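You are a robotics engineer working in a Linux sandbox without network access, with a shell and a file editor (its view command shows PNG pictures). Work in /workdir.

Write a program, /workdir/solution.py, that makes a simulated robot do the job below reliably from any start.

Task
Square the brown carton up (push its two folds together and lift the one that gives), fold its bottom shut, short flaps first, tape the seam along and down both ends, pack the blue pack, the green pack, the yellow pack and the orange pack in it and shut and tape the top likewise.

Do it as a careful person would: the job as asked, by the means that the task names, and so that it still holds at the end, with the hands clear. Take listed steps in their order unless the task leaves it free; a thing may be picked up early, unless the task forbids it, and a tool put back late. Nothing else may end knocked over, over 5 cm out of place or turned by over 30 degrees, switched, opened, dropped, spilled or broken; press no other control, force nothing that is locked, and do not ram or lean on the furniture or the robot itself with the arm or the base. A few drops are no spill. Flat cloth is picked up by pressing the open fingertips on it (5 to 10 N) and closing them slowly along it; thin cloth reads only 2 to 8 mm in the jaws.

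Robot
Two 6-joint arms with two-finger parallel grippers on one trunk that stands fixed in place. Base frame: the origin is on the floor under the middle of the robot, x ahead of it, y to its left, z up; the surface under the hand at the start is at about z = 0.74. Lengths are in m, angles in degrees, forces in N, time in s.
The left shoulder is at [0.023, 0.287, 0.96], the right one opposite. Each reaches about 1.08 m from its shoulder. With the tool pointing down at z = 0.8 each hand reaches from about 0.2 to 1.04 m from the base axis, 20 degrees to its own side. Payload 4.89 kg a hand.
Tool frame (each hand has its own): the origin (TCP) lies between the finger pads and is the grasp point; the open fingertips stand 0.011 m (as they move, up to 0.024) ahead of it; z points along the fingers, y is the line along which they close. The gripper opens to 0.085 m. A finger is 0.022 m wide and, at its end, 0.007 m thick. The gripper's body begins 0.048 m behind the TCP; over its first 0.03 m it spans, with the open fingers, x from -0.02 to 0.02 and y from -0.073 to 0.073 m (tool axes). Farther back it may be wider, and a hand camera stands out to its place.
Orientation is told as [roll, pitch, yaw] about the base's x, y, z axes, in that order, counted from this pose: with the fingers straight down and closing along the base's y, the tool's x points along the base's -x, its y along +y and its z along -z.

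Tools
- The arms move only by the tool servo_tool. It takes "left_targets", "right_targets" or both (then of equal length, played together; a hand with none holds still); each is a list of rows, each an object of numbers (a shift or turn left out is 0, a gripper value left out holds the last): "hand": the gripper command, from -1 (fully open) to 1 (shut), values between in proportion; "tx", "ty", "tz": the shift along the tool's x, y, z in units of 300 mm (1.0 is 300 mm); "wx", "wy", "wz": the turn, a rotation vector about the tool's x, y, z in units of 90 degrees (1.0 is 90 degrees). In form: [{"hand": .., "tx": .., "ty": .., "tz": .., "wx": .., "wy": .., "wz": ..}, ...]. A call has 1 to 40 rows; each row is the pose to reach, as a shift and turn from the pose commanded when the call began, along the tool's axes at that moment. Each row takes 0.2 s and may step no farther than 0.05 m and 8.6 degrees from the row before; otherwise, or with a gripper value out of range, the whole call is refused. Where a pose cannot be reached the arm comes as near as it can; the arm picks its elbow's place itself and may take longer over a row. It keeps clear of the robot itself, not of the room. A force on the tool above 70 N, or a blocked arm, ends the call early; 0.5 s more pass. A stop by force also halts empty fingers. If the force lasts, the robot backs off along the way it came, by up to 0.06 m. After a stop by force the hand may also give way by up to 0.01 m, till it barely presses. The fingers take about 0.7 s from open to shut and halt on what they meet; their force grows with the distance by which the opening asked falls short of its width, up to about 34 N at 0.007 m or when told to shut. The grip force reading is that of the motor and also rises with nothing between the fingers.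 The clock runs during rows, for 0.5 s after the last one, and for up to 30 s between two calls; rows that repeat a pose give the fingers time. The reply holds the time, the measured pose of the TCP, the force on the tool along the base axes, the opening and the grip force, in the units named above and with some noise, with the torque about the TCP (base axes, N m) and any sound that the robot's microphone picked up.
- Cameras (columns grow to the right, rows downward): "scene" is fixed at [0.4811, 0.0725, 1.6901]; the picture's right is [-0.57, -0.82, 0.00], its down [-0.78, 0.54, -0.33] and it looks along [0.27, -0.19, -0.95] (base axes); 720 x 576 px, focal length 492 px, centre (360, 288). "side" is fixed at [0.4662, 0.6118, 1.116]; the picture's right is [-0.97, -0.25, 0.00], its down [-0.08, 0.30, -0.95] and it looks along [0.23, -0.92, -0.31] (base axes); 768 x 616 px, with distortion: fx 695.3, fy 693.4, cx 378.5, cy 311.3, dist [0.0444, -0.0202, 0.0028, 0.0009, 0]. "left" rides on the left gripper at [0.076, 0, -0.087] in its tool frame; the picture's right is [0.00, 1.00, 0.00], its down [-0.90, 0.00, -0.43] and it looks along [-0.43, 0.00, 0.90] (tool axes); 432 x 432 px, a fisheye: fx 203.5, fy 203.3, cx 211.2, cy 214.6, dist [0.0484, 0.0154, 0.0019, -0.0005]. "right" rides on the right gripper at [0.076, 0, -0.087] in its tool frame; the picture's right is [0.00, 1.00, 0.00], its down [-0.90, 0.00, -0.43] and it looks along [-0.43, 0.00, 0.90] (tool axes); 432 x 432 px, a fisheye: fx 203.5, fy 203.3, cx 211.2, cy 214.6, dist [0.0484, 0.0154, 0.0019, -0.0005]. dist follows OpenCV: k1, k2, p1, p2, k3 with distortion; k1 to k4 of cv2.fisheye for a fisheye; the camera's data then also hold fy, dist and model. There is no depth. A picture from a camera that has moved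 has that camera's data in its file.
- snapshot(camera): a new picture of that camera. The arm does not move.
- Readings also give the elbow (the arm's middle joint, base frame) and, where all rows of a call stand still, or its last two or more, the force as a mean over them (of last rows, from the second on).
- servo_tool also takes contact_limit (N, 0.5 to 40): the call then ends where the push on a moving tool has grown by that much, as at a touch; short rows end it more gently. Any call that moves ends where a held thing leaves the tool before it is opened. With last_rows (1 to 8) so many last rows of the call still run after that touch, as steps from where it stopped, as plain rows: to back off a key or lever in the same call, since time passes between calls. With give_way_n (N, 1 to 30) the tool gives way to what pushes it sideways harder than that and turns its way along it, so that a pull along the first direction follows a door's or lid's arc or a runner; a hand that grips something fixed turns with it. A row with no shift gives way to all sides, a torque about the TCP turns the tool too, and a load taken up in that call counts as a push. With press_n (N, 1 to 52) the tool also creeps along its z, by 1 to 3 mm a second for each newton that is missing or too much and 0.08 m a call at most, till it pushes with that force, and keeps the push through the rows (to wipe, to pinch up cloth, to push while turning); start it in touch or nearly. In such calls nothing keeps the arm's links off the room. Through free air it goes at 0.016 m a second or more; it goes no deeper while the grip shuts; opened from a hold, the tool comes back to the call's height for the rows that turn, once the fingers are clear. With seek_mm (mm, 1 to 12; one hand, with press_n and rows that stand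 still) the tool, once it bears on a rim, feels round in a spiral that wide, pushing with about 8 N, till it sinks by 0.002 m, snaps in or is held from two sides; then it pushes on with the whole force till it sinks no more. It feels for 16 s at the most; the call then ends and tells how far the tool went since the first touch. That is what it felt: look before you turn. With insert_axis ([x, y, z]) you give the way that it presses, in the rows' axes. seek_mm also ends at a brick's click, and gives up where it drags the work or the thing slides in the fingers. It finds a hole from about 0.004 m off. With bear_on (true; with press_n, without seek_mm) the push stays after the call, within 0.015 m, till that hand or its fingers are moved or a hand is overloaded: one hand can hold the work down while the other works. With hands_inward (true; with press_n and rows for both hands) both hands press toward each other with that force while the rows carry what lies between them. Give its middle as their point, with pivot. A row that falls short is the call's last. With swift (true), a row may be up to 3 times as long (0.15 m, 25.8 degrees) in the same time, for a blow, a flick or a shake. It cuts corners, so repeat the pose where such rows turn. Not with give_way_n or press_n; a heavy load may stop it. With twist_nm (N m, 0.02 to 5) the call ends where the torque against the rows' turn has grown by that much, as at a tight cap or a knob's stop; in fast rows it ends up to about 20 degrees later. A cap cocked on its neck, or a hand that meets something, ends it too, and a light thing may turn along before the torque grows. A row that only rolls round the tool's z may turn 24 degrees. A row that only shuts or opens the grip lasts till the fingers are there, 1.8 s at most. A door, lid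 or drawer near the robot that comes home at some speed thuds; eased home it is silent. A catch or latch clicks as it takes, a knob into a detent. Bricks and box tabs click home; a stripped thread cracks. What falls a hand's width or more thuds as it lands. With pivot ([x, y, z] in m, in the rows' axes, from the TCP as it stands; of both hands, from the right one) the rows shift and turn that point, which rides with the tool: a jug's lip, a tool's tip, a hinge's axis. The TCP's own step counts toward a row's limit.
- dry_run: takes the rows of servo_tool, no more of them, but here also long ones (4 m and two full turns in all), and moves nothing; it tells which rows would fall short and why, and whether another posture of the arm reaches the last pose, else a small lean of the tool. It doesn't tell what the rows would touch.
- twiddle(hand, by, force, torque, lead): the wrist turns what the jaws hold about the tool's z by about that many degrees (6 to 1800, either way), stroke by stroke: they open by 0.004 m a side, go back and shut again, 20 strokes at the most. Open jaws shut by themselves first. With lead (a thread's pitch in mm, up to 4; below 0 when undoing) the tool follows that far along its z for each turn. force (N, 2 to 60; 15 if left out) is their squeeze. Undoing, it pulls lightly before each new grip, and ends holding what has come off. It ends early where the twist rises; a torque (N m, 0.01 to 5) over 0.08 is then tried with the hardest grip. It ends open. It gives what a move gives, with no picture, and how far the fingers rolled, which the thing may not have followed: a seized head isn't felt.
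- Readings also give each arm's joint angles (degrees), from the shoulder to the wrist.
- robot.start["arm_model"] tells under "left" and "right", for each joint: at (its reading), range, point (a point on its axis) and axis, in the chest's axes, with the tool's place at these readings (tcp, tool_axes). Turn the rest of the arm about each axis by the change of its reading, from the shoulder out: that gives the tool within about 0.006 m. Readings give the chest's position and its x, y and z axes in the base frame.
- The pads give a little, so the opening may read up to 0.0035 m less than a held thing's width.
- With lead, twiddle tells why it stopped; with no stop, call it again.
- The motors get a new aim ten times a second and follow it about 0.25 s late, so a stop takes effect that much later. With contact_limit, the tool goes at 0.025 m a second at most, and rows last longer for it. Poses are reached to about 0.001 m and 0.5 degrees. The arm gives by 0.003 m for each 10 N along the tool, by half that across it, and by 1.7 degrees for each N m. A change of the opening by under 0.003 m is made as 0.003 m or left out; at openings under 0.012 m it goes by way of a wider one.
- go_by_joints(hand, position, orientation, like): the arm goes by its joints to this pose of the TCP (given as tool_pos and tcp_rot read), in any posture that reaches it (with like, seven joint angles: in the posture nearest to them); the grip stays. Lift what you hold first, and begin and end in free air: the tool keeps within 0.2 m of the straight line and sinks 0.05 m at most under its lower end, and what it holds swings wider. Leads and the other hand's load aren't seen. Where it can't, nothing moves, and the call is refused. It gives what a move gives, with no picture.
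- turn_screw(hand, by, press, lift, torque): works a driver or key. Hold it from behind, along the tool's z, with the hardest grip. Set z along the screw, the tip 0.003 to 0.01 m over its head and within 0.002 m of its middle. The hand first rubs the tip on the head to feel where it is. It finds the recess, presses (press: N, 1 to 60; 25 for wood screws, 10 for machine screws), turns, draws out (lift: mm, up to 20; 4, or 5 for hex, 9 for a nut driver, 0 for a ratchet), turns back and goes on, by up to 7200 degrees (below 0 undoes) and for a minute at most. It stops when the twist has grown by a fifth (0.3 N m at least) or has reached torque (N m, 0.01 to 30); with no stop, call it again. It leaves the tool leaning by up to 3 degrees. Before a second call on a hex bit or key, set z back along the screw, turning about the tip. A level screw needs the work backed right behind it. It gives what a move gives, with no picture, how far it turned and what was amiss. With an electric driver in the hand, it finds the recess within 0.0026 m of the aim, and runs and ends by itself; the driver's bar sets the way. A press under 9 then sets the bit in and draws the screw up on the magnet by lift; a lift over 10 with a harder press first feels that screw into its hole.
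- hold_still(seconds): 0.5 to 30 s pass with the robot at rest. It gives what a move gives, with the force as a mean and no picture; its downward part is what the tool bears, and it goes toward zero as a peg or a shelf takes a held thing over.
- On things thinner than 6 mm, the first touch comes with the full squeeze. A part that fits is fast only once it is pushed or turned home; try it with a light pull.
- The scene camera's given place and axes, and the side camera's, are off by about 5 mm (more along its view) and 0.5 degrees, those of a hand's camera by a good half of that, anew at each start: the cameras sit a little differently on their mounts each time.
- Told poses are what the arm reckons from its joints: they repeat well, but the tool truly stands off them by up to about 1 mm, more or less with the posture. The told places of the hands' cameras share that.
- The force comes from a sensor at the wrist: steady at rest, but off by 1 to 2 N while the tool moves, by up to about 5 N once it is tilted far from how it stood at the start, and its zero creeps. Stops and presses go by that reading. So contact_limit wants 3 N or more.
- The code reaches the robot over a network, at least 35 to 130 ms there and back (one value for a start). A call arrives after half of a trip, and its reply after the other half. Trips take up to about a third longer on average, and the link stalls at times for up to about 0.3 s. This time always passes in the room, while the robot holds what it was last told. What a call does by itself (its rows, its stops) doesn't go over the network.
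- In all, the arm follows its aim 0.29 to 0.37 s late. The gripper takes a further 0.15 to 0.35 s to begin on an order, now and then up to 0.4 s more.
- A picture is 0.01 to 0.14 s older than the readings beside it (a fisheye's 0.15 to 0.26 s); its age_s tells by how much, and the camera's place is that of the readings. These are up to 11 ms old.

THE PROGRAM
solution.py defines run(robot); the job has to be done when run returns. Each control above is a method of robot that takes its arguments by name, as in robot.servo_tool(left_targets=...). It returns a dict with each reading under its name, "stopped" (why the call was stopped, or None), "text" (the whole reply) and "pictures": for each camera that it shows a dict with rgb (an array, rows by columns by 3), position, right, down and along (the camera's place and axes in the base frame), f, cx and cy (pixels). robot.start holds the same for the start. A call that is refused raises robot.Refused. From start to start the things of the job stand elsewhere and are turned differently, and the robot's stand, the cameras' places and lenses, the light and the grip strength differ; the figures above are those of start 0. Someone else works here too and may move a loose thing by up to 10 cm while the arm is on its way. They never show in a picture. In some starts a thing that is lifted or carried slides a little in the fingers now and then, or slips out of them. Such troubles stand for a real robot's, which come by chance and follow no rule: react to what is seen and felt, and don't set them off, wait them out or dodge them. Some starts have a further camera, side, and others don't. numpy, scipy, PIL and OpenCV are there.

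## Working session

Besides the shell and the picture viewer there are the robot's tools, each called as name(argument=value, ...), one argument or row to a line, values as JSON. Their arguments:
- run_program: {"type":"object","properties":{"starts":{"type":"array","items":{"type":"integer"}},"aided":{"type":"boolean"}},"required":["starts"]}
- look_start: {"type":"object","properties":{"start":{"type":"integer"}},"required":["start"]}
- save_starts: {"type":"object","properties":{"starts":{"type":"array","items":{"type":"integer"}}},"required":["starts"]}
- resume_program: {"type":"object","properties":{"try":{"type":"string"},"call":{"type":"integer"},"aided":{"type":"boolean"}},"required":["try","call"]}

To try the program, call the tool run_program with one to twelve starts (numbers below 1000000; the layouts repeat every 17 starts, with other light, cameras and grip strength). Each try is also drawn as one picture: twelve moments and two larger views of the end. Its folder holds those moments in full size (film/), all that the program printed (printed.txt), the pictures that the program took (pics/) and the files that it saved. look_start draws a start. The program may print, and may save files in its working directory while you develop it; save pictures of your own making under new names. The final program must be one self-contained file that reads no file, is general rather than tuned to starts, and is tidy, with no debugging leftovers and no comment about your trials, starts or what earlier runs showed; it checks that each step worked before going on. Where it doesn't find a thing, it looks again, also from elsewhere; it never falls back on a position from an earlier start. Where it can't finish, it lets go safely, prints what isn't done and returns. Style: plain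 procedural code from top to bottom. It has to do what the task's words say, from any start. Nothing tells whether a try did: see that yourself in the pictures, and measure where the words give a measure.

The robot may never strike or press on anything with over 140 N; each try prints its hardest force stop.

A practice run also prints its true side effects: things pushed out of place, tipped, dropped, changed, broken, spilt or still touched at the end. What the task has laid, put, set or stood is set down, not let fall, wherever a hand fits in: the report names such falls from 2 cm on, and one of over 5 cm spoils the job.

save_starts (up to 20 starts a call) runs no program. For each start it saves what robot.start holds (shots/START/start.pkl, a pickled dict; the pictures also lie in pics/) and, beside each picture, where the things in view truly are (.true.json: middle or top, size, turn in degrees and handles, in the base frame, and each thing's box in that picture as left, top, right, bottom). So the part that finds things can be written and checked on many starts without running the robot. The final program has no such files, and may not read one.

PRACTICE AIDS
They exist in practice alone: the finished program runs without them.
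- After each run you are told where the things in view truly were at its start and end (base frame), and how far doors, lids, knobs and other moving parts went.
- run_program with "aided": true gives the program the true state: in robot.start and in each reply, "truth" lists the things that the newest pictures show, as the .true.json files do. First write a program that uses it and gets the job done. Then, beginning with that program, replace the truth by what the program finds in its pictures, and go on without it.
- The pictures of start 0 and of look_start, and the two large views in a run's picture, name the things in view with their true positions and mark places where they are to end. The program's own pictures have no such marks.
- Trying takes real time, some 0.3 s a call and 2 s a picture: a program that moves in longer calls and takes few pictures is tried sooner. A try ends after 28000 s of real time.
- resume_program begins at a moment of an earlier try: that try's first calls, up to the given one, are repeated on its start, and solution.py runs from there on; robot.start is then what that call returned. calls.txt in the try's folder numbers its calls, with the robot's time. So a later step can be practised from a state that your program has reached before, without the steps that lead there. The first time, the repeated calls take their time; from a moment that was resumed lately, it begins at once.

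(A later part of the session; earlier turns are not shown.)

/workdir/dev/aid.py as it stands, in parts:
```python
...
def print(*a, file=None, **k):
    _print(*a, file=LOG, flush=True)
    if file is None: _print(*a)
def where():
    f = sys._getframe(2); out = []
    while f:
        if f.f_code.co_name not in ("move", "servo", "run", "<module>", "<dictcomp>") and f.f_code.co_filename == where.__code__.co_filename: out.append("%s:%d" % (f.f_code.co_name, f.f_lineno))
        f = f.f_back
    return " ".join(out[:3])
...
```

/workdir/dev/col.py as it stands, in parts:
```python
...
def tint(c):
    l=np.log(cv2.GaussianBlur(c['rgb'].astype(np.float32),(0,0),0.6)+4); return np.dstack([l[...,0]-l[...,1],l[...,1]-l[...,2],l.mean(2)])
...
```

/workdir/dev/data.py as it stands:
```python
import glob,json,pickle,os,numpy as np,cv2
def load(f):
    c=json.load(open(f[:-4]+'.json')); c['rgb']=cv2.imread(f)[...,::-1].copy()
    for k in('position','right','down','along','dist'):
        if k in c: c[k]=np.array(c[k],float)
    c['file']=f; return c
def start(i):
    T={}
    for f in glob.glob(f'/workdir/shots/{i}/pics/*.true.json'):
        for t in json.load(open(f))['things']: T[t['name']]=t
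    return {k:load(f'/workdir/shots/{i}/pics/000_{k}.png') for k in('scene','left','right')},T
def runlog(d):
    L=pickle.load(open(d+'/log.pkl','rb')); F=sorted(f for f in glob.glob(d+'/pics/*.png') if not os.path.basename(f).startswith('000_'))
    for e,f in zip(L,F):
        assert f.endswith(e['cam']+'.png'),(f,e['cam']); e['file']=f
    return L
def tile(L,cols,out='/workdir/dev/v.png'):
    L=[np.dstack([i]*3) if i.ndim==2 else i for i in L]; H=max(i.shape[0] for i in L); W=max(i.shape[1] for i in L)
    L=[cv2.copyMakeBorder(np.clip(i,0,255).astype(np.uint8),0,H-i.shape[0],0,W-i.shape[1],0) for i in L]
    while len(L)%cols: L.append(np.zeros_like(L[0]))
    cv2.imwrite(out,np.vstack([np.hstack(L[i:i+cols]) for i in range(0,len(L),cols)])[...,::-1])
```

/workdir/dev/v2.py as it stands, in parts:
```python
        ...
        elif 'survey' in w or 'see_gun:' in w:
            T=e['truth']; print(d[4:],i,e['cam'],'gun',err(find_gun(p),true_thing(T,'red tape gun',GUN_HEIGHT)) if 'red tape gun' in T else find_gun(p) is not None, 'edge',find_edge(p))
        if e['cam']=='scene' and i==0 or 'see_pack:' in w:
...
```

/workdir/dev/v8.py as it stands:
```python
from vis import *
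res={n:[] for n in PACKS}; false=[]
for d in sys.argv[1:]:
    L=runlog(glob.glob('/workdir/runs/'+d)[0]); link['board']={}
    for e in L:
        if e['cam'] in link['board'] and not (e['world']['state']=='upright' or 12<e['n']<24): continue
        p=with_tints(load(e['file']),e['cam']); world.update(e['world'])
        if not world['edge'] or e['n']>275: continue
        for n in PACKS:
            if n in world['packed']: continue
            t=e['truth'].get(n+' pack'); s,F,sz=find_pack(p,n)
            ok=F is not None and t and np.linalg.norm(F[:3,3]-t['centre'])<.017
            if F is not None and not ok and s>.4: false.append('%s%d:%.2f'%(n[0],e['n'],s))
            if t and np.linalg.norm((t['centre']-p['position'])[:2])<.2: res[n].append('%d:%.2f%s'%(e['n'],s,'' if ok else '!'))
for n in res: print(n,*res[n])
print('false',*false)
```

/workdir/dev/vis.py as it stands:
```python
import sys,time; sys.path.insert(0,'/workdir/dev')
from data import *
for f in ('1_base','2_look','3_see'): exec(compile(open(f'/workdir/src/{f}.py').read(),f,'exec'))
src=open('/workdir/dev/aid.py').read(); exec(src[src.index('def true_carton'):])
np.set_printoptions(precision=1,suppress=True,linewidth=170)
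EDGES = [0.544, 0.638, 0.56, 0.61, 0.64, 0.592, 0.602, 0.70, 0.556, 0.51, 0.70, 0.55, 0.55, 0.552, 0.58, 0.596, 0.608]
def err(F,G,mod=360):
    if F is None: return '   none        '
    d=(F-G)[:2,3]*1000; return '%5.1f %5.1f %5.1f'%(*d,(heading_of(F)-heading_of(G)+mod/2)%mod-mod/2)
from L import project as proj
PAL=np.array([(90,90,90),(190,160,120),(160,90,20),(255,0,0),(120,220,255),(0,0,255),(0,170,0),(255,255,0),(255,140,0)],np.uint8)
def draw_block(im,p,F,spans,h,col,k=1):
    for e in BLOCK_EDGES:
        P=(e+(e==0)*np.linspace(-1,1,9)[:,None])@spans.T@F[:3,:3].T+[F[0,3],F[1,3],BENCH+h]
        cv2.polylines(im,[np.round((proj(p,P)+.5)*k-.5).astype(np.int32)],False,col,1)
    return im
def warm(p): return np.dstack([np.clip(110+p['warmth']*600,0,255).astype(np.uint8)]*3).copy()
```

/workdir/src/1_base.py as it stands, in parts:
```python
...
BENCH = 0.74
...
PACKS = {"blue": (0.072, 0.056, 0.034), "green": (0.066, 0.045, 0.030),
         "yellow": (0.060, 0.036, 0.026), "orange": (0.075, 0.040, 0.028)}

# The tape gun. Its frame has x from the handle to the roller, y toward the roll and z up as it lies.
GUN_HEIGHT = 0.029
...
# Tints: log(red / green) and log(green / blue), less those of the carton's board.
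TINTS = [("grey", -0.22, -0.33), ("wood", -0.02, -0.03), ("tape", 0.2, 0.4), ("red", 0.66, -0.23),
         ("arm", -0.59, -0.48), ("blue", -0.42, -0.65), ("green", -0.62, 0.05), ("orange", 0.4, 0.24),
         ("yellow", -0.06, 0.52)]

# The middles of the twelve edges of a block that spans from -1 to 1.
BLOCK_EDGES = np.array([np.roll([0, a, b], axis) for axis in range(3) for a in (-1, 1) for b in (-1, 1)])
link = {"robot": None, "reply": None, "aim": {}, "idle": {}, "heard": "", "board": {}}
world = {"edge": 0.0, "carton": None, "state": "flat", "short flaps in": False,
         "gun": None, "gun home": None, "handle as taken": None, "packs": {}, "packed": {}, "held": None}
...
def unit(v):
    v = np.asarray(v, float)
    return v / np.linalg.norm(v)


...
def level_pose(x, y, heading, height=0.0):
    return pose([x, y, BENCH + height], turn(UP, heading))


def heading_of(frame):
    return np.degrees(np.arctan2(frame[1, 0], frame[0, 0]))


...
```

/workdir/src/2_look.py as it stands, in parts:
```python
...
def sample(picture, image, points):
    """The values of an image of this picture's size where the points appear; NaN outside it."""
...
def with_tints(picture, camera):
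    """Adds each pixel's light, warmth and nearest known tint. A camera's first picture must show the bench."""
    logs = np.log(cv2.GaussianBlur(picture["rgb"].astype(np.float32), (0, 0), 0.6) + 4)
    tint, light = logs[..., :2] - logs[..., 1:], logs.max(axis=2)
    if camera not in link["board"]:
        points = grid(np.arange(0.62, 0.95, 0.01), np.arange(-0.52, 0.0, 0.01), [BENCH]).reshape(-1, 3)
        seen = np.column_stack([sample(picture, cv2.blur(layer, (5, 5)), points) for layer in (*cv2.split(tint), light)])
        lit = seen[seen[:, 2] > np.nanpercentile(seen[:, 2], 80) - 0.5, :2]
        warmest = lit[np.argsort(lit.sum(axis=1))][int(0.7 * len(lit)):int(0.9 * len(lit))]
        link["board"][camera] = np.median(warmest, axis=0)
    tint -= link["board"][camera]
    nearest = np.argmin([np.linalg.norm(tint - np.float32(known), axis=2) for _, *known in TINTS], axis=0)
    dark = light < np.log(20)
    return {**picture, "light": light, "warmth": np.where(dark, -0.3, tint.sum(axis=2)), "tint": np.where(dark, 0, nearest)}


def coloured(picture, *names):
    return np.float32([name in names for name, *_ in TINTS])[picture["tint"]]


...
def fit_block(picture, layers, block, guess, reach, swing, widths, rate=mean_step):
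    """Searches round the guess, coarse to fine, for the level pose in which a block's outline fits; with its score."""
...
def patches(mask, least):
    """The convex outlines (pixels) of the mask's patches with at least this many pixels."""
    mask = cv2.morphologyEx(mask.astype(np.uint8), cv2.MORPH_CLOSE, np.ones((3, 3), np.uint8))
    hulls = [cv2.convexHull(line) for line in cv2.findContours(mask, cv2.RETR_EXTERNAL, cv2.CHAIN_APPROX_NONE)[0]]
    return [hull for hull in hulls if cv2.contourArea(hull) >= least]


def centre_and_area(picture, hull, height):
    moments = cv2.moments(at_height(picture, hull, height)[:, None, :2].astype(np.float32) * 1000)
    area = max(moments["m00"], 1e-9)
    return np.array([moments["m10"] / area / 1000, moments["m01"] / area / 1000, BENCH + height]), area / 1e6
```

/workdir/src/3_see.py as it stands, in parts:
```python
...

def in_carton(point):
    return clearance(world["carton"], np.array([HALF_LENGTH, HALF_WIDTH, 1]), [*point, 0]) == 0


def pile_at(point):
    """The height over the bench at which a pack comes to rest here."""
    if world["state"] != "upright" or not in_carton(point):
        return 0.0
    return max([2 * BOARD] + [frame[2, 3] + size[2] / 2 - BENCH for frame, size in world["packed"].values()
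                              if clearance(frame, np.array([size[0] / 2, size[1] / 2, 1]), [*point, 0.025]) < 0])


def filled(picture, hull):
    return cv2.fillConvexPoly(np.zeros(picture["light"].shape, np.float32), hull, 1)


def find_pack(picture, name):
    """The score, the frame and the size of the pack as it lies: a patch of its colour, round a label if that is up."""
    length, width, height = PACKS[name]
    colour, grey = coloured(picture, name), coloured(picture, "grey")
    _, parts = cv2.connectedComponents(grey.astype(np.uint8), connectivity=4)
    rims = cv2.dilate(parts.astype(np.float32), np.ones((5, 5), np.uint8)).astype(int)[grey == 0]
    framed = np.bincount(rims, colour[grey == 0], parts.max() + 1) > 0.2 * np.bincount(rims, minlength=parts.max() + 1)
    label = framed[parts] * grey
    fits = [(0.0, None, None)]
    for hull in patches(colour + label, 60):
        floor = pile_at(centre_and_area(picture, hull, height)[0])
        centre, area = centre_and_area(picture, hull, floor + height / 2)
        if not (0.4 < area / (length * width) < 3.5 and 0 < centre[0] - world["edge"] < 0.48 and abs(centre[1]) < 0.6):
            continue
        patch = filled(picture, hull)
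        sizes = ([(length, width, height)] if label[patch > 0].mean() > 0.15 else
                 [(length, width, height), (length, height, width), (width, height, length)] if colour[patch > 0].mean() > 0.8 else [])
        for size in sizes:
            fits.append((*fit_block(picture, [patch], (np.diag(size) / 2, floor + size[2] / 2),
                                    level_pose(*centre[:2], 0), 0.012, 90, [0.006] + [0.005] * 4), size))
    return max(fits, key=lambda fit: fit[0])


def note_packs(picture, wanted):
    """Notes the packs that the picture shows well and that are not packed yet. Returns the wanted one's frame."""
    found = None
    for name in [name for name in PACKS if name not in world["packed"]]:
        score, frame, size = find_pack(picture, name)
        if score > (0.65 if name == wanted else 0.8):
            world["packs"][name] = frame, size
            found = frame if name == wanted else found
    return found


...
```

View /workdir/dev/v.png

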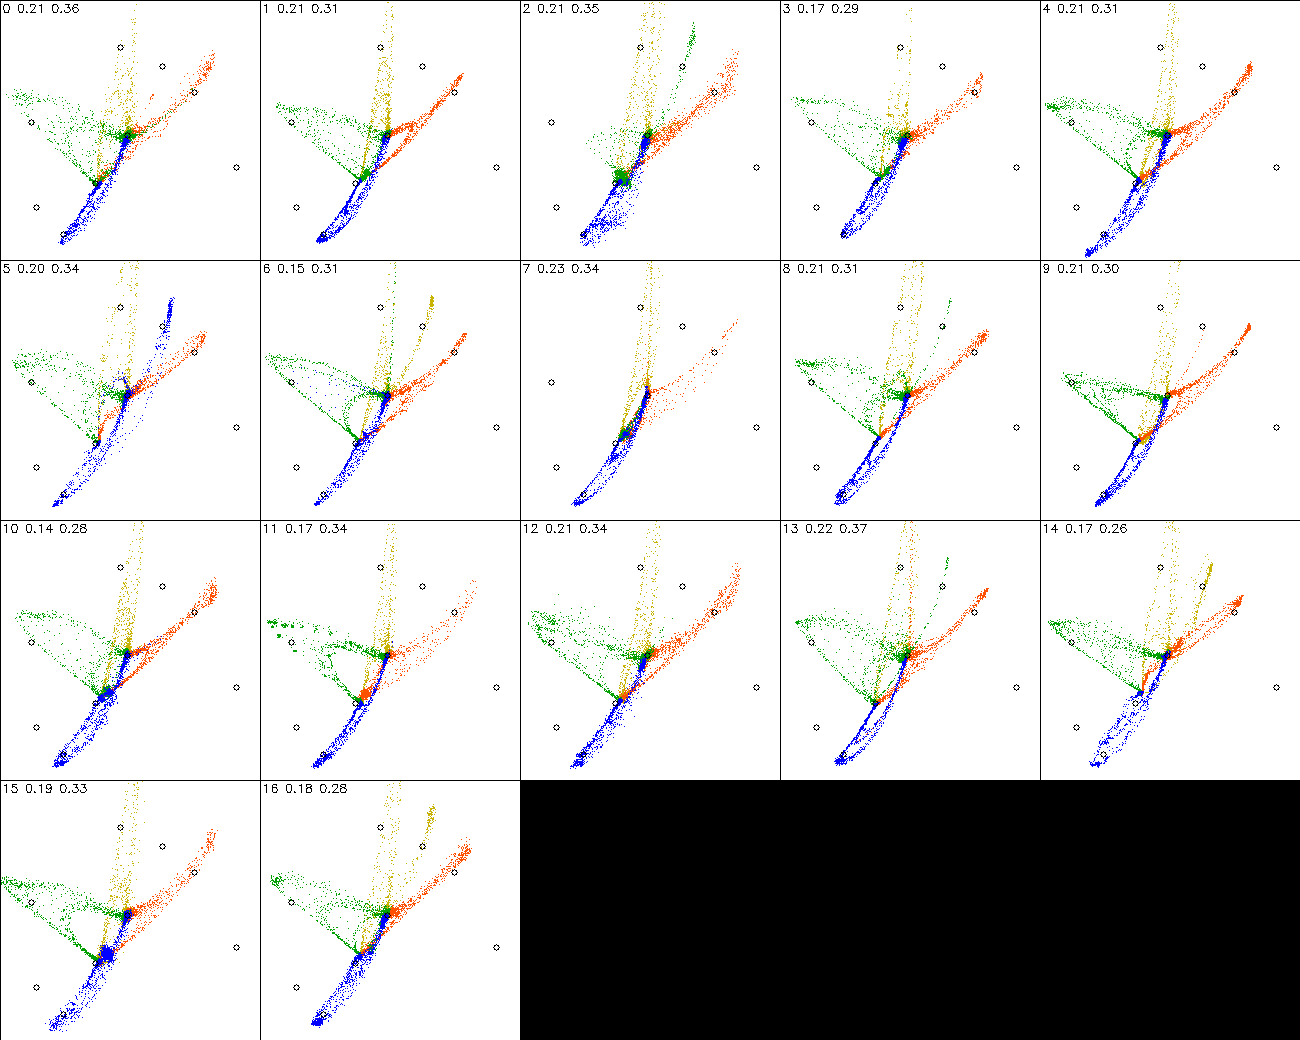

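```bash
cd /workdir/dev; python3 - <<'E'
import re
s=open('../src/1_base.py').read()
a=s.index('TINTS = '); b=s.index('# The middles of the twelve')
s=s[:a]+'''TINTS = [("grey", -0.22, -0.33), ("wood", -0.02, -0.03), ("tape", 0.2, 0.4), ("red", 0.66, -0.23),
         ("arm", -0.59, -0.48), ("blue", -0.42, -0.65), ("green", -0.62, 0.05), ("orange", 0.4, 0.24),
         ("orange", 0.17, 0.02), ("yellow", -0.06, 0.52), ("yellow", -0.09, 0.22)]

'''+s[b:]
open('../src/1_base.py','w').write(s)
s=open('vis.py').read()
s=s.replace("(0,170,0),(255,255,0),(255,140,0)]","(0,170,0),(255,140,0),(255,140,0),(255,255,0),(255,255,0)]")
open('vis.py','w').write(s)
E
python3 v8.py 027_start3 027_start0
cat > v10.py <<'E'
from vis import *
res={n:[] for n in PACKS}; false=[]
for i in range(17):
    P,T=start(i); link['board']={}
    p=with_tints(P['left'],'left'); world.update(edge=EDGES[i],state='flat')
    for n in PACKS:
        t=T.get(n+' pack'); s,F,sz=find_pack(p,n)
        ok=F is not None and t and np.linalg.norm(F[:3,3]-t['centre'])<.017
        if F is not None and not ok and s>.4: false.append('%s%d:%.2f'%(n[0],i,s))
        if t and np.linalg.norm((t['centre']-p['position'])[:2])<.33: res[n].append('%d:%.2f%s'%(i,s,'(%d)'%((heading_of(F)-t['yaw']+90)%180-90) if ok else '!'))
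for n in res: print(n,*res[n])
print('false',*false)
E
python3 v10.py
```

```text
blue 14:0.95 16:0.86 19:0.95 192:0.86 197:0.96 211:0.88 213:0.67 215:0.96 217:0.87 14:0.89 16:0.96 19:0.89 21:0.82 23:0.91 197:0.85 202:0.95 216:0.96
green 14:0.96 16:0.90 19:0.96 192:0.91 213:0.93 220:0.96 225:0.94 239:0.94 14:0.94 16:0.90 19:0.93 23:0.91 197:0.92 219:0.95 224:0.95 238:0.96
yellow 220:0.89 225:0.97 242:0.87 247:0.95 261:0.53 263:0.49 267:0.57 14:0.81 19:0.80 21:0.86 23:0.86 219:0.85 224:0.96 241:0.87 246:0.94 260:0.56 262:0.50 266:0.50! 268:0.42!
orange 14:0.89 16:0.92 19:0.89 192:0.91 197:0.97 213:0.82 220:0.93 225:0.96 242:0.96 247:0.98 263:0.83 14:0.88 19:0.88 23:0.91 219:0.86 224:0.94 241:0.91 246:0.96
false o267:0.40 o272:0.55 y266:0.50 y268:0.42
blue 0:0.83(0) 1:0.92(-1) 2:0.92(-2) 3:0.88(0) 4:0.92(1) 7:0.00! 8:0.89(0) 9:0.86(-2) 10:0.00! 11:0.90(0) 12:0.92(0) 13:0.86(0) 14:0.88(0) 16:0.00!
green 0:0.00! 1:0.00! 9:0.96(1) 11:0.94(0) 12:0.96(0) 14:0.93(0) 15:0.94(0)
yellow 1:0.85(-3) 2:0.00! 8:0.91(0) 10:0.81(-4) 15:0.00!
orange 1:0.89(0) 2:0.88(0) 3:0.00! 4:0.90(-1) 5:0.92(1) 6:0.86(-1) 8:0.93(-3) 10:0.82(0) 12:0.85(0) 13:0.00! 14:0.00! 16:0.89(1)
false
```

```bash
cd /workdir/dev; cat > v9.py <<'E'
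from vis import *
ims=[]
def crop(p,t,F=None,sz=None):
    u=proj(p,np.array([t['centre']]))[0].round().astype(int).clip(0,431)
    out=[]
    for im in (p['rgb'],PAL[p['tint']]):
        im=cv2.resize(im,None,fx=3,fy=3,interpolation=cv2.INTER_NEAREST)
        if F is not None: draw_block(im,p,F,np.diag(sz)/2,F[2,3]-BENCH,(255,0,255),3)
        out.append(cv2.copyMakeBorder(im,120,120,120,120,0)[3*(u[1]+5):3*(u[1]+75),3*(u[0]+5):3*(u[0]+75)])
    return out
for d,ns in (('027_start3',(261,267)),('027_start0',(260,266))):
    L=runlog(glob.glob('/workdir/runs/'+d)[0]); link['board']={}
    for e in L:
        if e['cam'] in link['board'] and e['n'] not in ns: continue
        p=with_tints(load(e['file']),e['cam']); world.update(e['world'])
        if e['n'] in ns: s,F,sz=find_pack(p,'yellow'); ims+=crop(p,e['truth']['yellow pack'],F,sz); print(F[:3,3],e['truth']['yellow pack']['centre'])
for n,i in (('blue',7),('blue',10),('blue',16),('green',0),('green',1),('yellow',2),('yellow',15),('orange',3),('orange',13),('orange',14),('yellow',10)):
    P,T=start(i); link['board']={}
    p=with_tints(P['left'],'left'); ims+=crop(p,T[n+' pack'])
tile(ims,6)
E
python3 v9.py
```

```text
[ 0.7399 -0.1351  0.79  ] [0.748, -0.139, 0.79]
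[ 0.746  -0.1395  0.79  ] [0.748, -0.139, 0.79]
[ 0.7471 -0.2427  0.79  ] [0.745, -0.241, 0.79]
[ 0.741  -0.2577  0.79  ] [0.745, -0.241, 0.79]
```

View /workdir/dev/v.png

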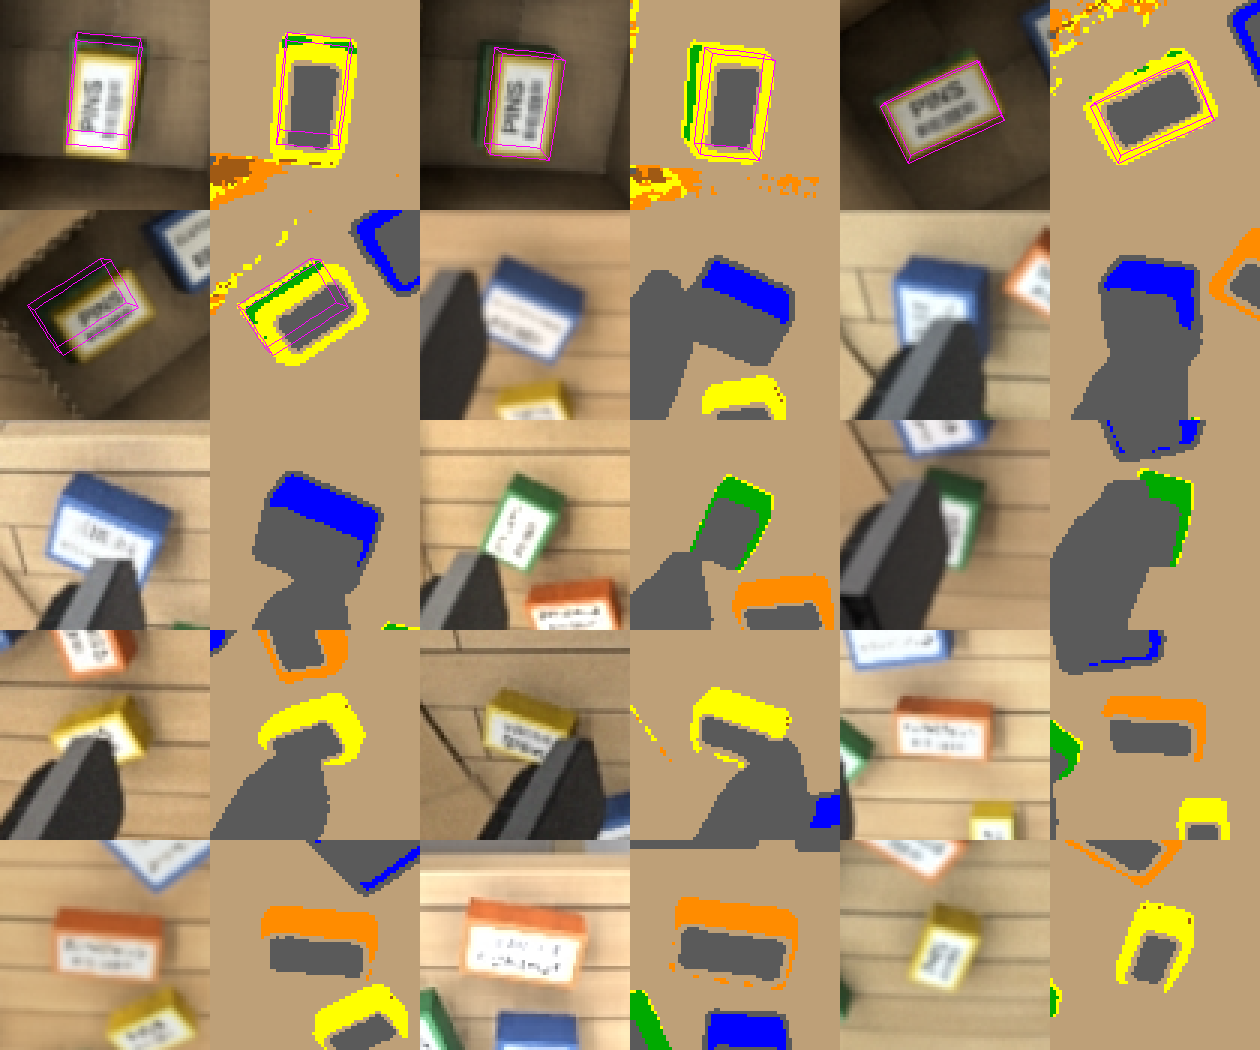

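```bash
cd /workdir/dev; python3 - <<'E'
s=open('../src/3_see.py').read()
a=s.index('def find_pack'); b=s.index('def note_packs')
s=s[:a]+'''def labels(picture, name):
    """The outlines of the white patches that have more of this pack's colour round them than of any other's."""
    count, parts, stats, _ = cv2.connectedComponentsWithStats(coloured(picture, "grey").astype(np.uint8), connectivity=4)
    colours = {other: coloured(picture, other) for other in PACKS}
    for part in [part for part in range(1, count) if stats[part, cv2.CC_STAT_AREA] > 60]:
        white = picture["white"] * (parts == part)
        hull = cv2.convexHull(np.argwhere(white > white.max() - 0.4)[:, ::-1])
        inside = filled(picture, hull)
        ring = cv2.dilate(inside, np.ones((9, 9), np.uint8)) > inside
        counts = {other: colour[ring].sum() for other, colour in colours.items()}
        if counts[name] == max(counts.values()) > 0.1 * ring.sum():
            yield hull


def find_pack(picture, name):
    """The score, the frame and the size of a pack as it lies: by its label if that is up, else by its colour."""
    length, width, height = PACKS[name]
    colour = coloured(picture, name)
    shapes = [(hull, PACKS[name], [LABEL * length, LABEL * width, 0.0001]) for hull in labels(picture, name)]
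    for hull in patches(colour, 60):
        if colour[filled(picture, hull) > 0].mean() > 0.8:
            shapes += [(hull, size, size) for size in (PACKS[name], (length, height, width), (width, height, length))]
    fits = [(0.0, None, None)]
    for hull, size, shown in shapes:
        floor = pile_at(centre_and_area(picture, hull, size[2])[0])
        block = np.diag(shown) / 2, floor + size[2] - shown[2] / 2
        centre, area = centre_and_area(picture, hull, block[1])
        if 0.6 < area / (shown[0] * shown[1]) < 3.5 and 0 < centre[0] - world["edge"] < 0.48 and abs(centre[1]) < 0.6:
            score, frame = fit_block(picture, [filled(picture, hull)], block, level_pose(*centre[:2], 0), 0.01, 90,
                                     [0.005] + [0.004] * 4)
            frame[2, 3] = BENCH + floor + size[2] / 2
            fits.append((score, frame, size))
    return max(fits, key=lambda fit: fit[0])


'''+s[b:]
open('../src/3_see.py','w').write(s)
s=open('../src/2_look.py').read()
s=s.replace('''    return {**picture, "light": light, "warmth": np.where(dark, -0.3, tint.sum(axis=2)), "tint": np.where(dark, 0, nearest)}''','''    return {**picture, "light": light, "white": logs.min(axis=2), "warmth": np.where(dark, -0.3, tint.sum(axis=2)),
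            "tint": np.where(dark, 0, nearest)}''')
s=s.replace("Adds each pixel's light, warmth and nearest known tint.","Adds each pixel's light, whiteness, warmth and nearest tint.")
open('../src/2_look.py','w').write(s)
s=open('../src/1_base.py').read()
s=s.replace('''"orange": (0.075, 0.040, 0.028)}
''','''"orange": (0.075, 0.040, 0.028)}
LABEL = 0.8  # the share of a pack's length and width that the label on its top takes
''')
open('../src/1_base.py','w').write(s)
E
cat > v8.py <<'E'
from vis import *
res={n:[] for n in PACKS}; false=[]
for d in sys.argv[1:]:
    L=runlog(glob.glob('/workdir/runs/'+d)[0]); link['board']={}
    for e in L:
        if e['cam'] in link['board'] and not (e['world']['state']=='upright' or 12<e['n']<24): continue
        p=with_tints(load(e['file']),e['cam']); world.update(e['world'])
        if not world['edge']: continue
        for n in PACKS:
            if n in world['packed']: continue
            t=e['truth'].get(n+' pack'); s,F,sz=find_pack(p,n)
            ok=F is not None and t and np.linalg.norm(F[:3,3]-t['centre'])<.017 and sz==PACKS[n]
            if F is not None and not ok and s>.4: false.append('%s%d:%.2f'%(n[0],e['n'],s))
            if t and np.linalg.norm((t['centre']-p['position'])[:2])<.2: res[n].append('%d:%.2f%s'%(e['n'],s,'(%.0f,%.0f)'%(np.linalg.norm(F[:3,3]-t['centre'])*1000,(heading_of(F)-t['yaw']+90)%180-90) if ok else '!'))
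for n in res: print(n,*res[n])
print('false',*false)
E
time python3 v8.py 027_start3 027_start0; python3 v10.py
```

```text
blue 14:0.56(15,-86) 16:0.00! 19:0.55(13,-86) 192:0.00! 197:0.95(4,0) 211:0.89(3,-0) 213:0.93(0,-0) 215:0.89(8,0) 217:0.89(3,-1) 14:0.82(6,0) 16:0.88(6,2) 19:0.82(6,0) 21:0.61(15,85) 23:0.83(6,-0) 197:0.59(17,-84) 202:0.94(3,0) 216:0.90(3,-0)
green 14:0.89(4,1) 16:0.85(5,0) 19:0.89(4,-0) 192:0.84(4,0) 213:0.83(4,0) 220:0.86(3,-0) 225:0.95(3,0) 239:0.91(3,0) 14:0.90(6,-1) 16:0.87(7,0) 19:0.87(6,-0) 23:0.84(6,-1) 197:0.82(7,0) 219:0.91(5,-0) 224:0.94(3,-1) 238:0.90(2,-1)
yellow 220:0.84(5,0) 225:0.93(5,1) 242:0.88(4,1) 247:0.91(5,1) 261:0.86(3,1) 263:0.83(4,-0) 267:0.84(3,1) 14:0.92(7,1) 19:0.92(7,1) 21:0.91(5,1) 23:0.94(6,-0) 219:0.93(7,0) 224:0.95(3,1) 241:0.92(6,-0) 246:0.93(5,0) 260:0.92(2,0) 262:0.91(2,-0) 266:0.89(3,0) 268:0.87(4,0)
orange 14:0.92(4,-1) 16:0.90(5,-1) 19:0.91(5,-1) 192:0.88(5,-1) 197:0.95(4,-0) 213:0.86(4,-0) 220:0.91(4,-1) 225:0.95(2,-1) 242:0.94(2,-0) 247:0.97(1,-1) 263:0.88(4,-0) 14:0.92(6,-0) 19:0.93(6,0) 23:0.91(5,0) 219:0.93(6,0) 224:0.95(3,-1) 241:0.93(5,-0) 246:0.94(3,-0)
false y189:0.74 y272:0.64 o280:0.47 o293:0.48 y298:0.64 o306:0.46 o319:0.45
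blue 0:0.53(-3) 1:0.90(0) 2:0.86(0) 3:0.60! 4:0.88(0) 7:0.20! 8:0.64(0) 9:0.84(0) 10:0.00! 11:0.86(0) 12:0.90(0) 13:0.85(1) 14:0.58(-87) 16:0.00!
green 0:0.00! 1:0.00! 9:0.86(0) 11:0.88(1) 12:0.89(0) 14:0.86(0) 15:0.90(0)
yellow 1:0.75(0) 2:0.00! 8:0.80(0) 10:0.78(0) 15:0.00!
orange 1:0.87(0) 2:0.92(0) 3:0.92(0) 4:0.87(0) 5:0.90(0) 6:0.91(0) 8:0.87(1) 10:0.88(0) 12:0.92(0) 13:0.92(0) 14:0.92(0) 16:0.87(0)
false b3:0.60 g10:0.74
real	0m43.942s
user	1m15.569s
sys	0m0.679s
```

```bash
cd /workdir/dev; cat > v9.py <<'E'
from vis import *
ims=[]
def crop(p,c,n,F=None,sz=None):
    u=proj(p,np.array([c]))[0].round().astype(int)
    out=[]
    for im in (p['rgb'],PAL[p['tint']]):
        im=cv2.resize(im,None,fx=3,fy=3,interpolation=cv2.INTER_NEAREST)
        for h in labels(p,n): cv2.polylines(im,[h*3+1],True,(255,0,0),1)
        if F is not None: draw_block(im,p,F,np.diag(sz)/2,F[2,3]-BENCH,(255,0,255),3)
        out.append(cv2.copyMakeBorder(im,120,120,120,120,0)[3*(u[1]+5):3*(u[1]+75),3*(u[0]+5):3*(u[0]+75)])
    return out
for d,ns in (('027_start3',{14:'blue',16:'blue',192:'blue',189:'yellow',272:'yellow'}),('027_start0',{21:'blue',189:'yellow',272:'yellow',298:'yellow',293:'orange'})):
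    L=runlog(glob.glob('/workdir/runs/'+d)[0]); link['board']={}
    for e in L:
        if e['cam'] in link['board'] and e['n'] not in ns: continue
        p=with_tints(load(e['file']),e['cam']); world.update(e['world'])
        if e['n'] in ns:
            n=ns[e['n']]; s,F,sz=find_pack(p,n)
            if n=='blue': ims+=crop(p,e['truth']['blue pack']['centre'],n,F,sz)
            elif F is not None and s>.4: ims+=crop(p,F[:3,3],n,F,sz); print(d,e['n'],e['cam'],n,s,F[:3,3],sz)
for n,i in (('blue',0),('blue',3),('green',10)):
    P,T=start(i); link['board']={}; world.update(edge=EDGES[i],state='flat')
    p=with_tints(P['left'],'left'); s,F,sz=find_pack(p,n); ims+=crop(p,F[:3,3],n,F,sz)
tile(ims,6)
E
python3 v9.py
```

```text
027_start3 189 right yellow 0.7401825953230913 [ 0.9664 -0.5921  0.753 ] (0.06, 0.036, 0.026)
027_start3 272 right yellow 0.6383717547069231 [ 0.9722 -0.5975  0.753 ] (0.06, 0.036, 0.026)
```

View /workdir/dev/v.png

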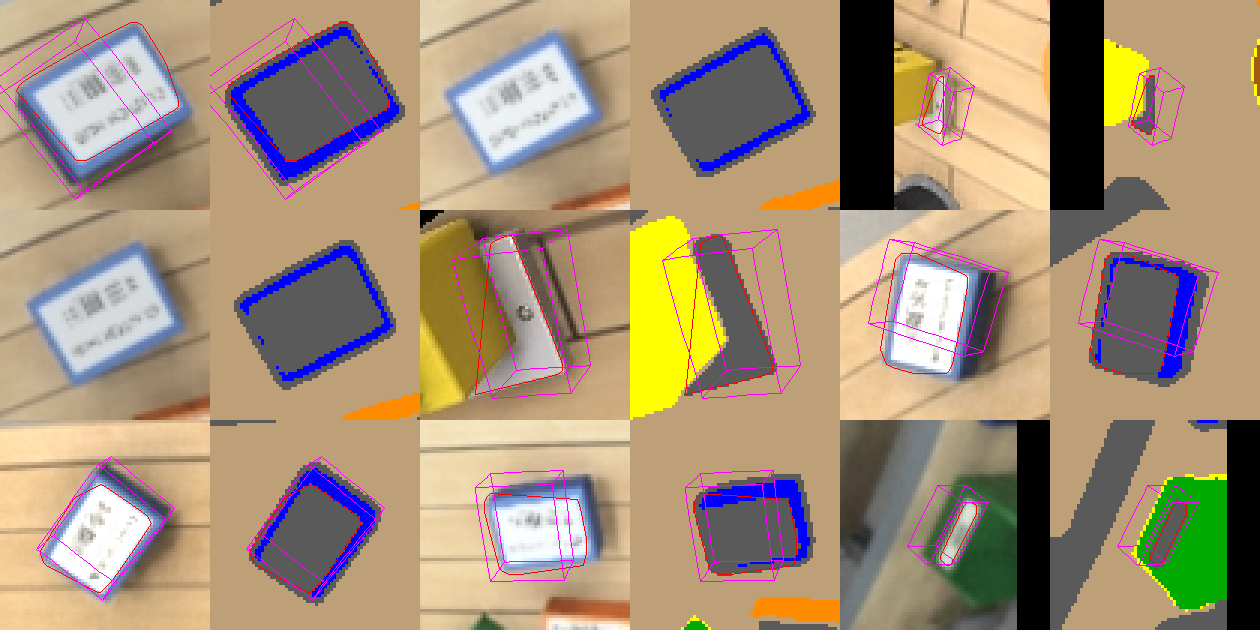

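```bash
cd /workdir/dev; python3 - <<'E'
s=open('../src/3_see.py').read()
s=s.replace('''    count, parts, stats, _ = cv2.connectedComponentsWithStats(coloured(picture, "grey").astype(np.uint8), connectivity=4)
''','''    grey = cv2.morphologyEx(coloured(picture, "grey").astype(np.uint8), cv2.MORPH_OPEN, np.ones((3, 3), np.uint8))
    count, parts, stats, _ = cv2.connectedComponentsWithStats(grey, connectivity=4)
''')
s=s.replace("white.max() - 0.4)","white.max() - 0.25)")
s=s.replace('''        if 0.6 < area / (shown[0] * shown[1]) < 3.5 and 0 < centre[0] - world["edge"] < 0.48 and abs(centre[1]) < 0.6:
''','''        from_above = unit(picture["position"] - centre)[2] > 0.6
        if from_above and 0.6 < area / (shown[0] * shown[1]) < 3.5 and 0 < centre[0] - world["edge"] < 0.48:
''')
s=s.replace("> 0.1 * ring.sum()","> 0.06 * ring.sum()")
open('../src/3_see.py','w').write(s)
E
python3 v8.py 027_start3 027_start0; python3 v10.py
```

```text
blue 14:0.92(3,-0) 16:0.79(3,-1) 19:0.92(2,-0) 192:0.89(3,0) 197:0.95(4,0) 211:0.92(3,-1) 213:0.85(0,-0) 215:0.91(8,-0) 217:0.92(3,-0) 14:0.87(6,0) 16:0.89(7,1) 19:0.89(6,0) 21:0.86(4,0) 23:0.89(6,1) 197:0.89(7,1) 202:0.95(3,0) 216:0.92(3,-0)
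green 14:0.92(4,-0) 16:0.91(5,-0) 19:0.92(4,0) 192:0.92(5,0) 213:0.89(4,1) 220:0.92(3,0) 225:0.95(3,0) 239:0.92(4,-0) 14:0.90(6,-1) 16:0.90(8,-1) 19:0.91(6,-2) 23:0.93(6,-0) 197:0.91(7,-1) 219:0.92(5,0) 224:0.92(3,-1) 238:0.91(2,-1)
yellow 220:0.84(5,0) 225:0.93(5,1) 242:0.86(4,0) 247:0.91(5,1) 261:0.83(3,1) 263:0.83(4,1) 267:0.84(3,1) 14:0.92(7,0) 19:0.90(7,-0) 21:0.88(5,-1) 23:0.94(6,-0) 219:0.93(7,0) 224:0.94(3,0) 241:0.92(6,-0) 246:0.90(5,0) 260:0.90(2,-0) 262:0.90(2,-1) 266:0.83(3,1) 268:0.87(4,0)
orange 14:0.92(4,-1) 16:0.90(5,-1) 19:0.90(4,-2) 192:0.88(4,-1) 197:0.95(4,-0) 213:0.86(4,-0) 220:0.91(4,-1) 225:0.95(2,-1) 242:0.93(2,-1) 247:0.96(1,-1) 263:0.88(4,-0) 14:0.93(6,0) 19:0.92(6,0) 23:0.92(5,-0) 219:0.92(6,-1) 224:0.95(3,-1) 241:0.91(6,0) 246:0.92(4,-0)
false y272:0.55 y274:0.61 y278:0.52 y280:0.63 y285:0.66 y287:0.61 y291:0.53 y293:0.64 y298:0.64 y300:0.61 y304:0.49 y306:0.65 y311:0.66 y313:0.61 y317:0.56 y319:0.63 y270:0.42 y285:0.57 y287:0.54 y291:0.51 y293:0.51 y298:0.57 y300:0.42 y304:0.52 y306:0.51 y311:0.60 y313:0.43 y317:0.47 y324:0.59 y326:0.42 y330:0.48 y332:0.57 y337:0.56 y343:0.50 y345:0.51
blue 0:0.87(0) 1:0.91(-1) 2:0.91(0) 3:0.87(0) 4:0.90(0) 7:0.20! 8:0.90(0) 9:0.90(0) 10:0.00! 11:0.91(0) 12:0.93(0) 13:0.89(0) 14:0.81(0) 16:0.00!
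green 0:0.00! 1:0.00! 9:0.91(0) 11:0.94(0) 12:0.93(0) 14:0.88(0) 15:0.90(0)
yellow 1:0.72(1) 2:0.00! 8:0.77(0) 10:0.73(1) 15:0.00!
orange 1:0.85(0) 2:0.93(0) 3:0.92(0) 4:0.69(0) 5:0.90(0) 6:0.91(0) 8:0.83(1) 10:0.88(0) 12:0.89(0) 13:0.91(0) 14:0.92(0) 16:0.85(0)
false
```

```bash
cd /workdir/dev; cat > v9.py <<'E'
from vis import *
ims=[]
def crop(p,c,n,F=None,sz=None):
    u=proj(p,np.array([c]))[0].round().astype(int)
    out=[]
    for im in (p['rgb'],PAL[p['tint']]):
        im=cv2.resize(im,None,fx=2,fy=2,interpolation=cv2.INTER_NEAREST)
        for h in labels(p,n): cv2.polylines(im,[h*2+1],True,(255,0,0),1)
        if F is not None: draw_block(im,p,F,np.diag(sz)/2,F[2,3]-BENCH,(255,0,255),2)
        out.append(cv2.copyMakeBorder(im,120,120,120,120,0)[2*(u[1]+5):2*(u[1]+115),2*(u[0]+5):2*(u[0]+115)])
    return out
for d,ns in (('027_start3',{274:'yellow',285:'yellow',306:'yellow'}),('027_start0',{285:'yellow',311:'yellow',324:'yellow'})):
    L=runlog(glob.glob('/workdir/runs/'+d)[0]); link['board']={}
    for e in L:
        if e['cam'] in link['board'] and e['n'] not in ns: continue
        p=with_tints(load(e['file']),e['cam']); world.update(e['world'])
        if e['n'] in ns:
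            n=ns[e['n']]; s,F,sz=find_pack(p,n)
            if F is not None and s>.4: ims+=crop(p,F[:3,3],n,F,sz); print(d,e['n'],e['cam'],n,s,F[:3,3]*1000,sz,world['edge'])
tile(ims,6)
E
python3 v9.py
```

```text
027_start3 274 right yellow 0.6148754318735956 [ 983.03  -605.242  753.   ] (0.06, 0.036, 0.026) 0.6000000000000002
027_start3 285 right yellow 0.6592744627997965 [ 971.898 -598.86   753.   ] (0.06, 0.036, 0.026) 0.6000000000000002
027_start3 306 right yellow 0.6549164662766925 [ 971.143 -602.241  753.   ] (0.06, 0.036, 0.026) 0.6000000000000002
027_start0 285 right yellow 0.5695305471198957 [ 924.951 -753.478  753.   ] (0.06, 0.036, 0.026) 0.5540000000000002
027_start0 311 right yellow 0.6004556223712779 [ 926.276 -751.974  753.   ] (0.06, 0.036, 0.026) 0.5540000000000002
027_start0 324 right yellow 0.5937613766924016 [ 925.083 -753.018  753.   ] (0.06, 0.036, 0.026) 0.5540000000000002
```

View /workdir/dev/v.png

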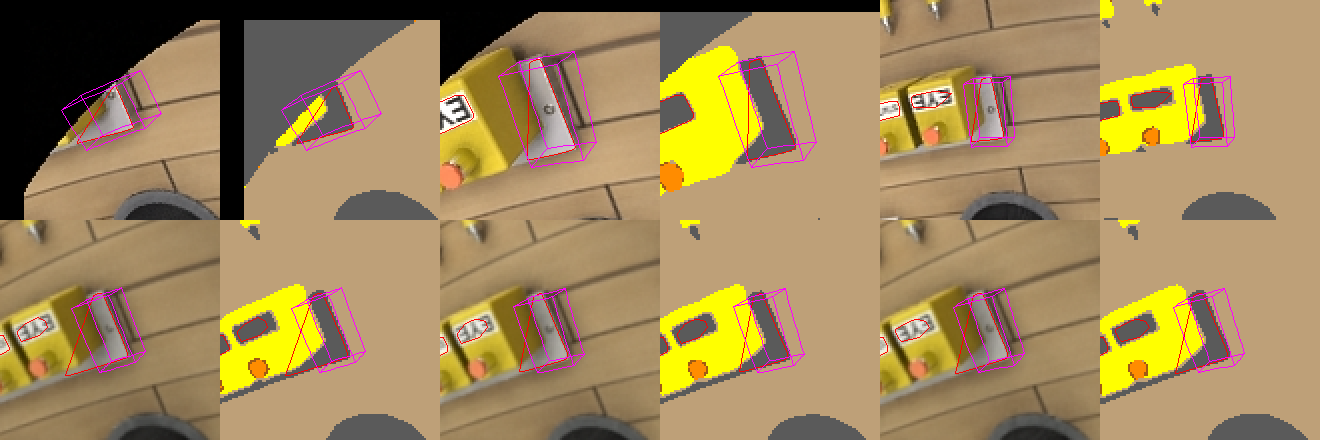

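```bash
cd /workdir/dev; python3 - <<'E'
s=open('../src/3_see.py').read()
s=s.replace("if counts[name] == max(counts.values()) > 0.06 * ring.sum():","if counts[name] == max(counts.values()) > 0.06 * ring.sum() and grey[inside > 0].mean() > 0.93:")
s=s.replace('''        from_above = unit(picture["position"] - centre)[2] > 0.6
        if from_above and 0.6 < area / (shown[0] * shown[1]) < 3.5 and 0 < centre[0] - world["edge"] < 0.48:
''','''        from_above = unit(picture["position"] - centre)[2] > 0.6
        if from_above and in_work_area(centre) and 0.6 < area / (shown[0] * shown[1]) < 3.5:
''')
s=s.replace('''def in_carton(point):''','''def in_work_area(point):
    """Whether a point is on the free front part of the bench, which is narrower behind the tape gun."""
    return 0 < point[0] - world["edge"] < (0.48 if point[1] > world["gun"][1, 3] + 0.2 else 0.3)


def in_carton(point):''')
s=s.replace("(0.65 if name == wanted else 0.8)","(0.7 if name == wanted else 0.8)")
open('../src/3_see.py','w').write(s)
E
sed -i "s/world.update(edge=EDGES\[i\],state='flat')/world.update(edge=EDGES[i],state='flat',gun=level_pose(0,-.55,0))/" v10.py
python3 v8.py 027_start3 027_start0; python3 v10.py
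python3 - <<'E'
from vis import *
ims=[]
for i in range(17):
    P,T=start(i); p=P['scene']
    X,Y=np.meshgrid(np.arange(1.35,.45,-.003),np.arange(.4,-1.1,-.003),indexing='ij'); pts=np.dstack([X,Y,X*0+.75])
    im=np.nan_to_num(np.dstack([sample(p,p['rgb'][...,k].astype(np.float32),pts) for k in range(3)])).astype(np.uint8).copy()
    g=T['red tape gun']['centre'][1]+.2; e=EDGES[i]
    px=lambda x,y:(int((.4-y)/.003),int((1.35-x)/.003))
    cv2.polylines(im,[np.array([px(e+.48,.4),px(e+.48,g),px(e+.3,g),px(e+.3,-1.1)])],False,(255,0,255)); cv2.putText(im,str(i),(5,20),0,.7,(255,255,255),2)
    ims.append(cv2.resize(im,None,fx=.75,fy=.75,interpolation=cv2.INTER_AREA))
tile(ims,4)
E
```

```text
blue 14:0.92(3,-0) 16:0.79(3,-1) 19:0.92(2,-0) 192:0.89(3,0) 197:0.95(4,0) 211:0.92(3,-1) 213:0.85(0,-0) 215:0.91(8,-0) 217:0.92(3,-0) 14:0.87(6,0) 16:0.89(7,1) 19:0.89(6,0) 21:0.86(4,0) 23:0.89(6,1) 197:0.89(7,1) 202:0.95(3,0) 216:0.92(3,-0)
green 14:0.92(4,-0) 16:0.91(5,-0) 19:0.92(4,0) 192:0.92(5,0) 213:0.89(4,1) 220:0.92(3,0) 225:0.95(3,0) 239:0.92(4,-0) 14:0.90(6,-1) 16:0.90(8,-1) 19:0.91(6,-2) 23:0.93(6,-0) 197:0.91(7,-1) 219:0.92(5,0) 224:0.92(3,-1) 238:0.91(2,-1)
yellow 220:0.00! 225:0.93(5,1) 242:0.86(4,0) 247:0.91(5,1) 261:0.83(3,1) 263:0.00! 267:0.84(3,1) 14:0.92(7,0) 19:0.90(7,-0) 21:0.00! 23:0.00! 219:0.00! 224:0.94(3,0) 241:0.92(6,-0) 246:0.90(5,0) 260:0.90(2,-0) 262:0.90(2,-1) 266:0.83(3,1) 268:0.87(4,0)
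orange 14:0.92(4,-1) 16:0.90(5,-1) 19:0.90(4,-2) 192:0.88(4,-1) 197:0.95(4,-0) 213:0.86(4,-0) 220:0.91(4,-1) 225:0.95(2,-1) 242:0.93(2,-1) 247:0.96(1,-1) 263:0.88(4,-0) 14:0.93(6,0) 19:0.92(6,0) 23:0.92(5,-0) 219:0.92(6,-1) 224:0.95(3,-1) 241:0.91(6,0) 246:0.92(4,-0)
false
blue 0:0.87(0) 1:0.91(-1) 2:0.91(0) 3:0.87(0) 4:0.90(0) 7:0.20! 8:0.90(0) 9:0.90(0) 10:0.00! 11:0.91(0) 12:0.93(0) 13:0.89(0) 14:0.81(0) 16:0.00!
green 0:0.00! 1:0.00! 9:0.91(0) 11:0.94(0) 12:0.93(0) 14:0.88(0) 15:0.90(0)
yellow 1:0.72(1) 2:0.00! 8:0.77(0) 10:0.73(1) 15:0.00!
orange 1:0.85(0) 2:0.93(0) 3:0.92(0) 4:0.69(0) 5:0.90(0) 6:0.91(0) 8:0.83(1) 10:0.88(0) 12:0.89(0) 13:0.91(0) 14:0.00! 16:0.85(0)
falseTraceback (most recent call last):
  File "<stdin>", line 7, in <module>
KeyError: 'red tape gun'
```

View /workdir/dev/v.png

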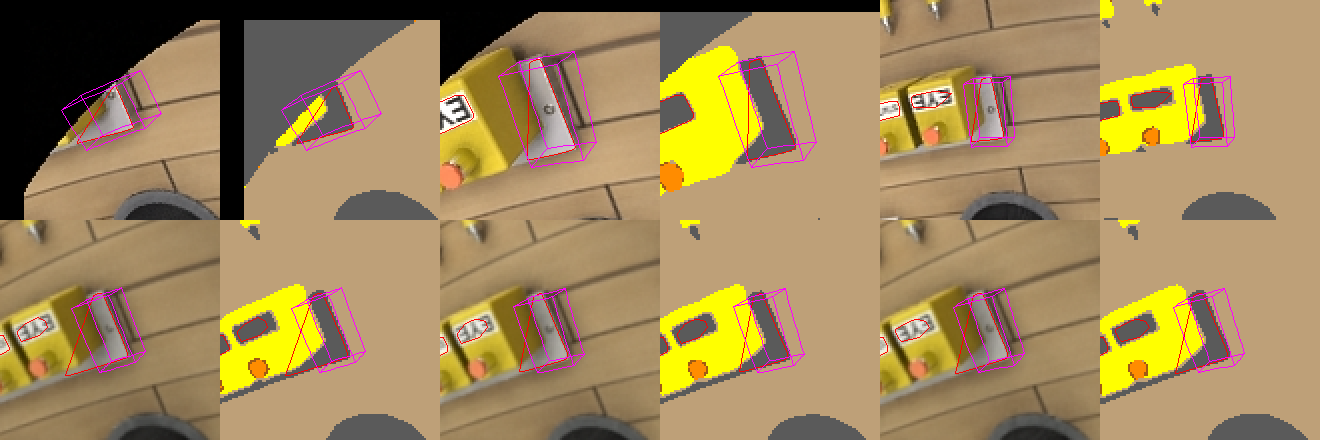

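```bash
cd /workdir/dev; sed -i 's/grey\[inside > 0\].mean() > 0.93/grey[inside > 0].mean() > 0.85/' ../src/3_see.py
python3 v8.py 027_start3 027_start0 | tail -3; python3 v10.py | tail -3
python3 - <<'E'
from vis import *
ims=[]
for i in range(17):
    P,T=start(i); p=P['scene']
    X,Y=np.meshgrid(np.arange(1.35,.45,-.003),np.arange(.4,-1.1,-.003),indexing='ij'); pts=np.dstack([X,Y,X*0+.75])
    im=np.nan_to_num(np.dstack([sample(p,p['rgb'][...,k].astype(np.float32),pts) for k in range(3)])).astype(np.uint8).copy()
    g=T.get('red tape gun',{'centre':[0,-.6]})['centre'][1]+.2; e=EDGES[i]
    px=lambda x,y:(int((.4-y)/.003),int((1.35-x)/.003))
    cv2.polylines(im,[np.array([px(e+.48,.4),px(e+.48,g),px(e+.3,g),px(e+.3,-1.1)])],False,(255,0,255)); cv2.putText(im,str(i),(5,20),0,.7,(255,255,255),2)
    ims.append(cv2.resize(im,None,fx=.75,fy=.75,interpolation=cv2.INTER_AREA))
tile(ims,4)
E
```

```text
yellow 220:0.84(5,0) 225:0.93(5,1) 242:0.86(4,0) 247:0.91(5,1) 261:0.83(3,1) 263:0.83(4,1) 267:0.84(3,1) 14:0.92(7,0) 19:0.90(7,-0) 21:0.88(5,-1) 23:0.94(6,-0) 219:0.93(7,0) 224:0.94(3,0) 241:0.92(6,-0) 246:0.90(5,0) 260:0.90(2,-0) 262:0.90(2,-1) 266:0.83(3,1) 268:0.87(4,0)
orange 14:0.92(4,-1) 16:0.90(5,-1) 19:0.90(4,-2) 192:0.88(4,-1) 197:0.95(4,-0) 213:0.86(4,-0) 220:0.91(4,-1) 225:0.95(2,-1) 242:0.93(2,-1) 247:0.96(1,-1) 263:0.88(4,-0) 14:0.93(6,0) 19:0.92(6,0) 23:0.92(5,-0) 219:0.92(6,-1) 224:0.95(3,-1) 241:0.91(6,0) 246:0.92(4,-0)
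false
yellow 1:0.72(1) 2:0.00! 8:0.77(0) 10:0.73(1) 15:0.00!
orange 1:0.85(0) 2:0.93(0) 3:0.92(0) 4:0.69(0) 5:0.90(0) 6:0.91(0) 8:0.83(1) 10:0.88(0) 12:0.89(0) 13:0.91(0) 14:0.92(0) 16:0.85(0)
false
```

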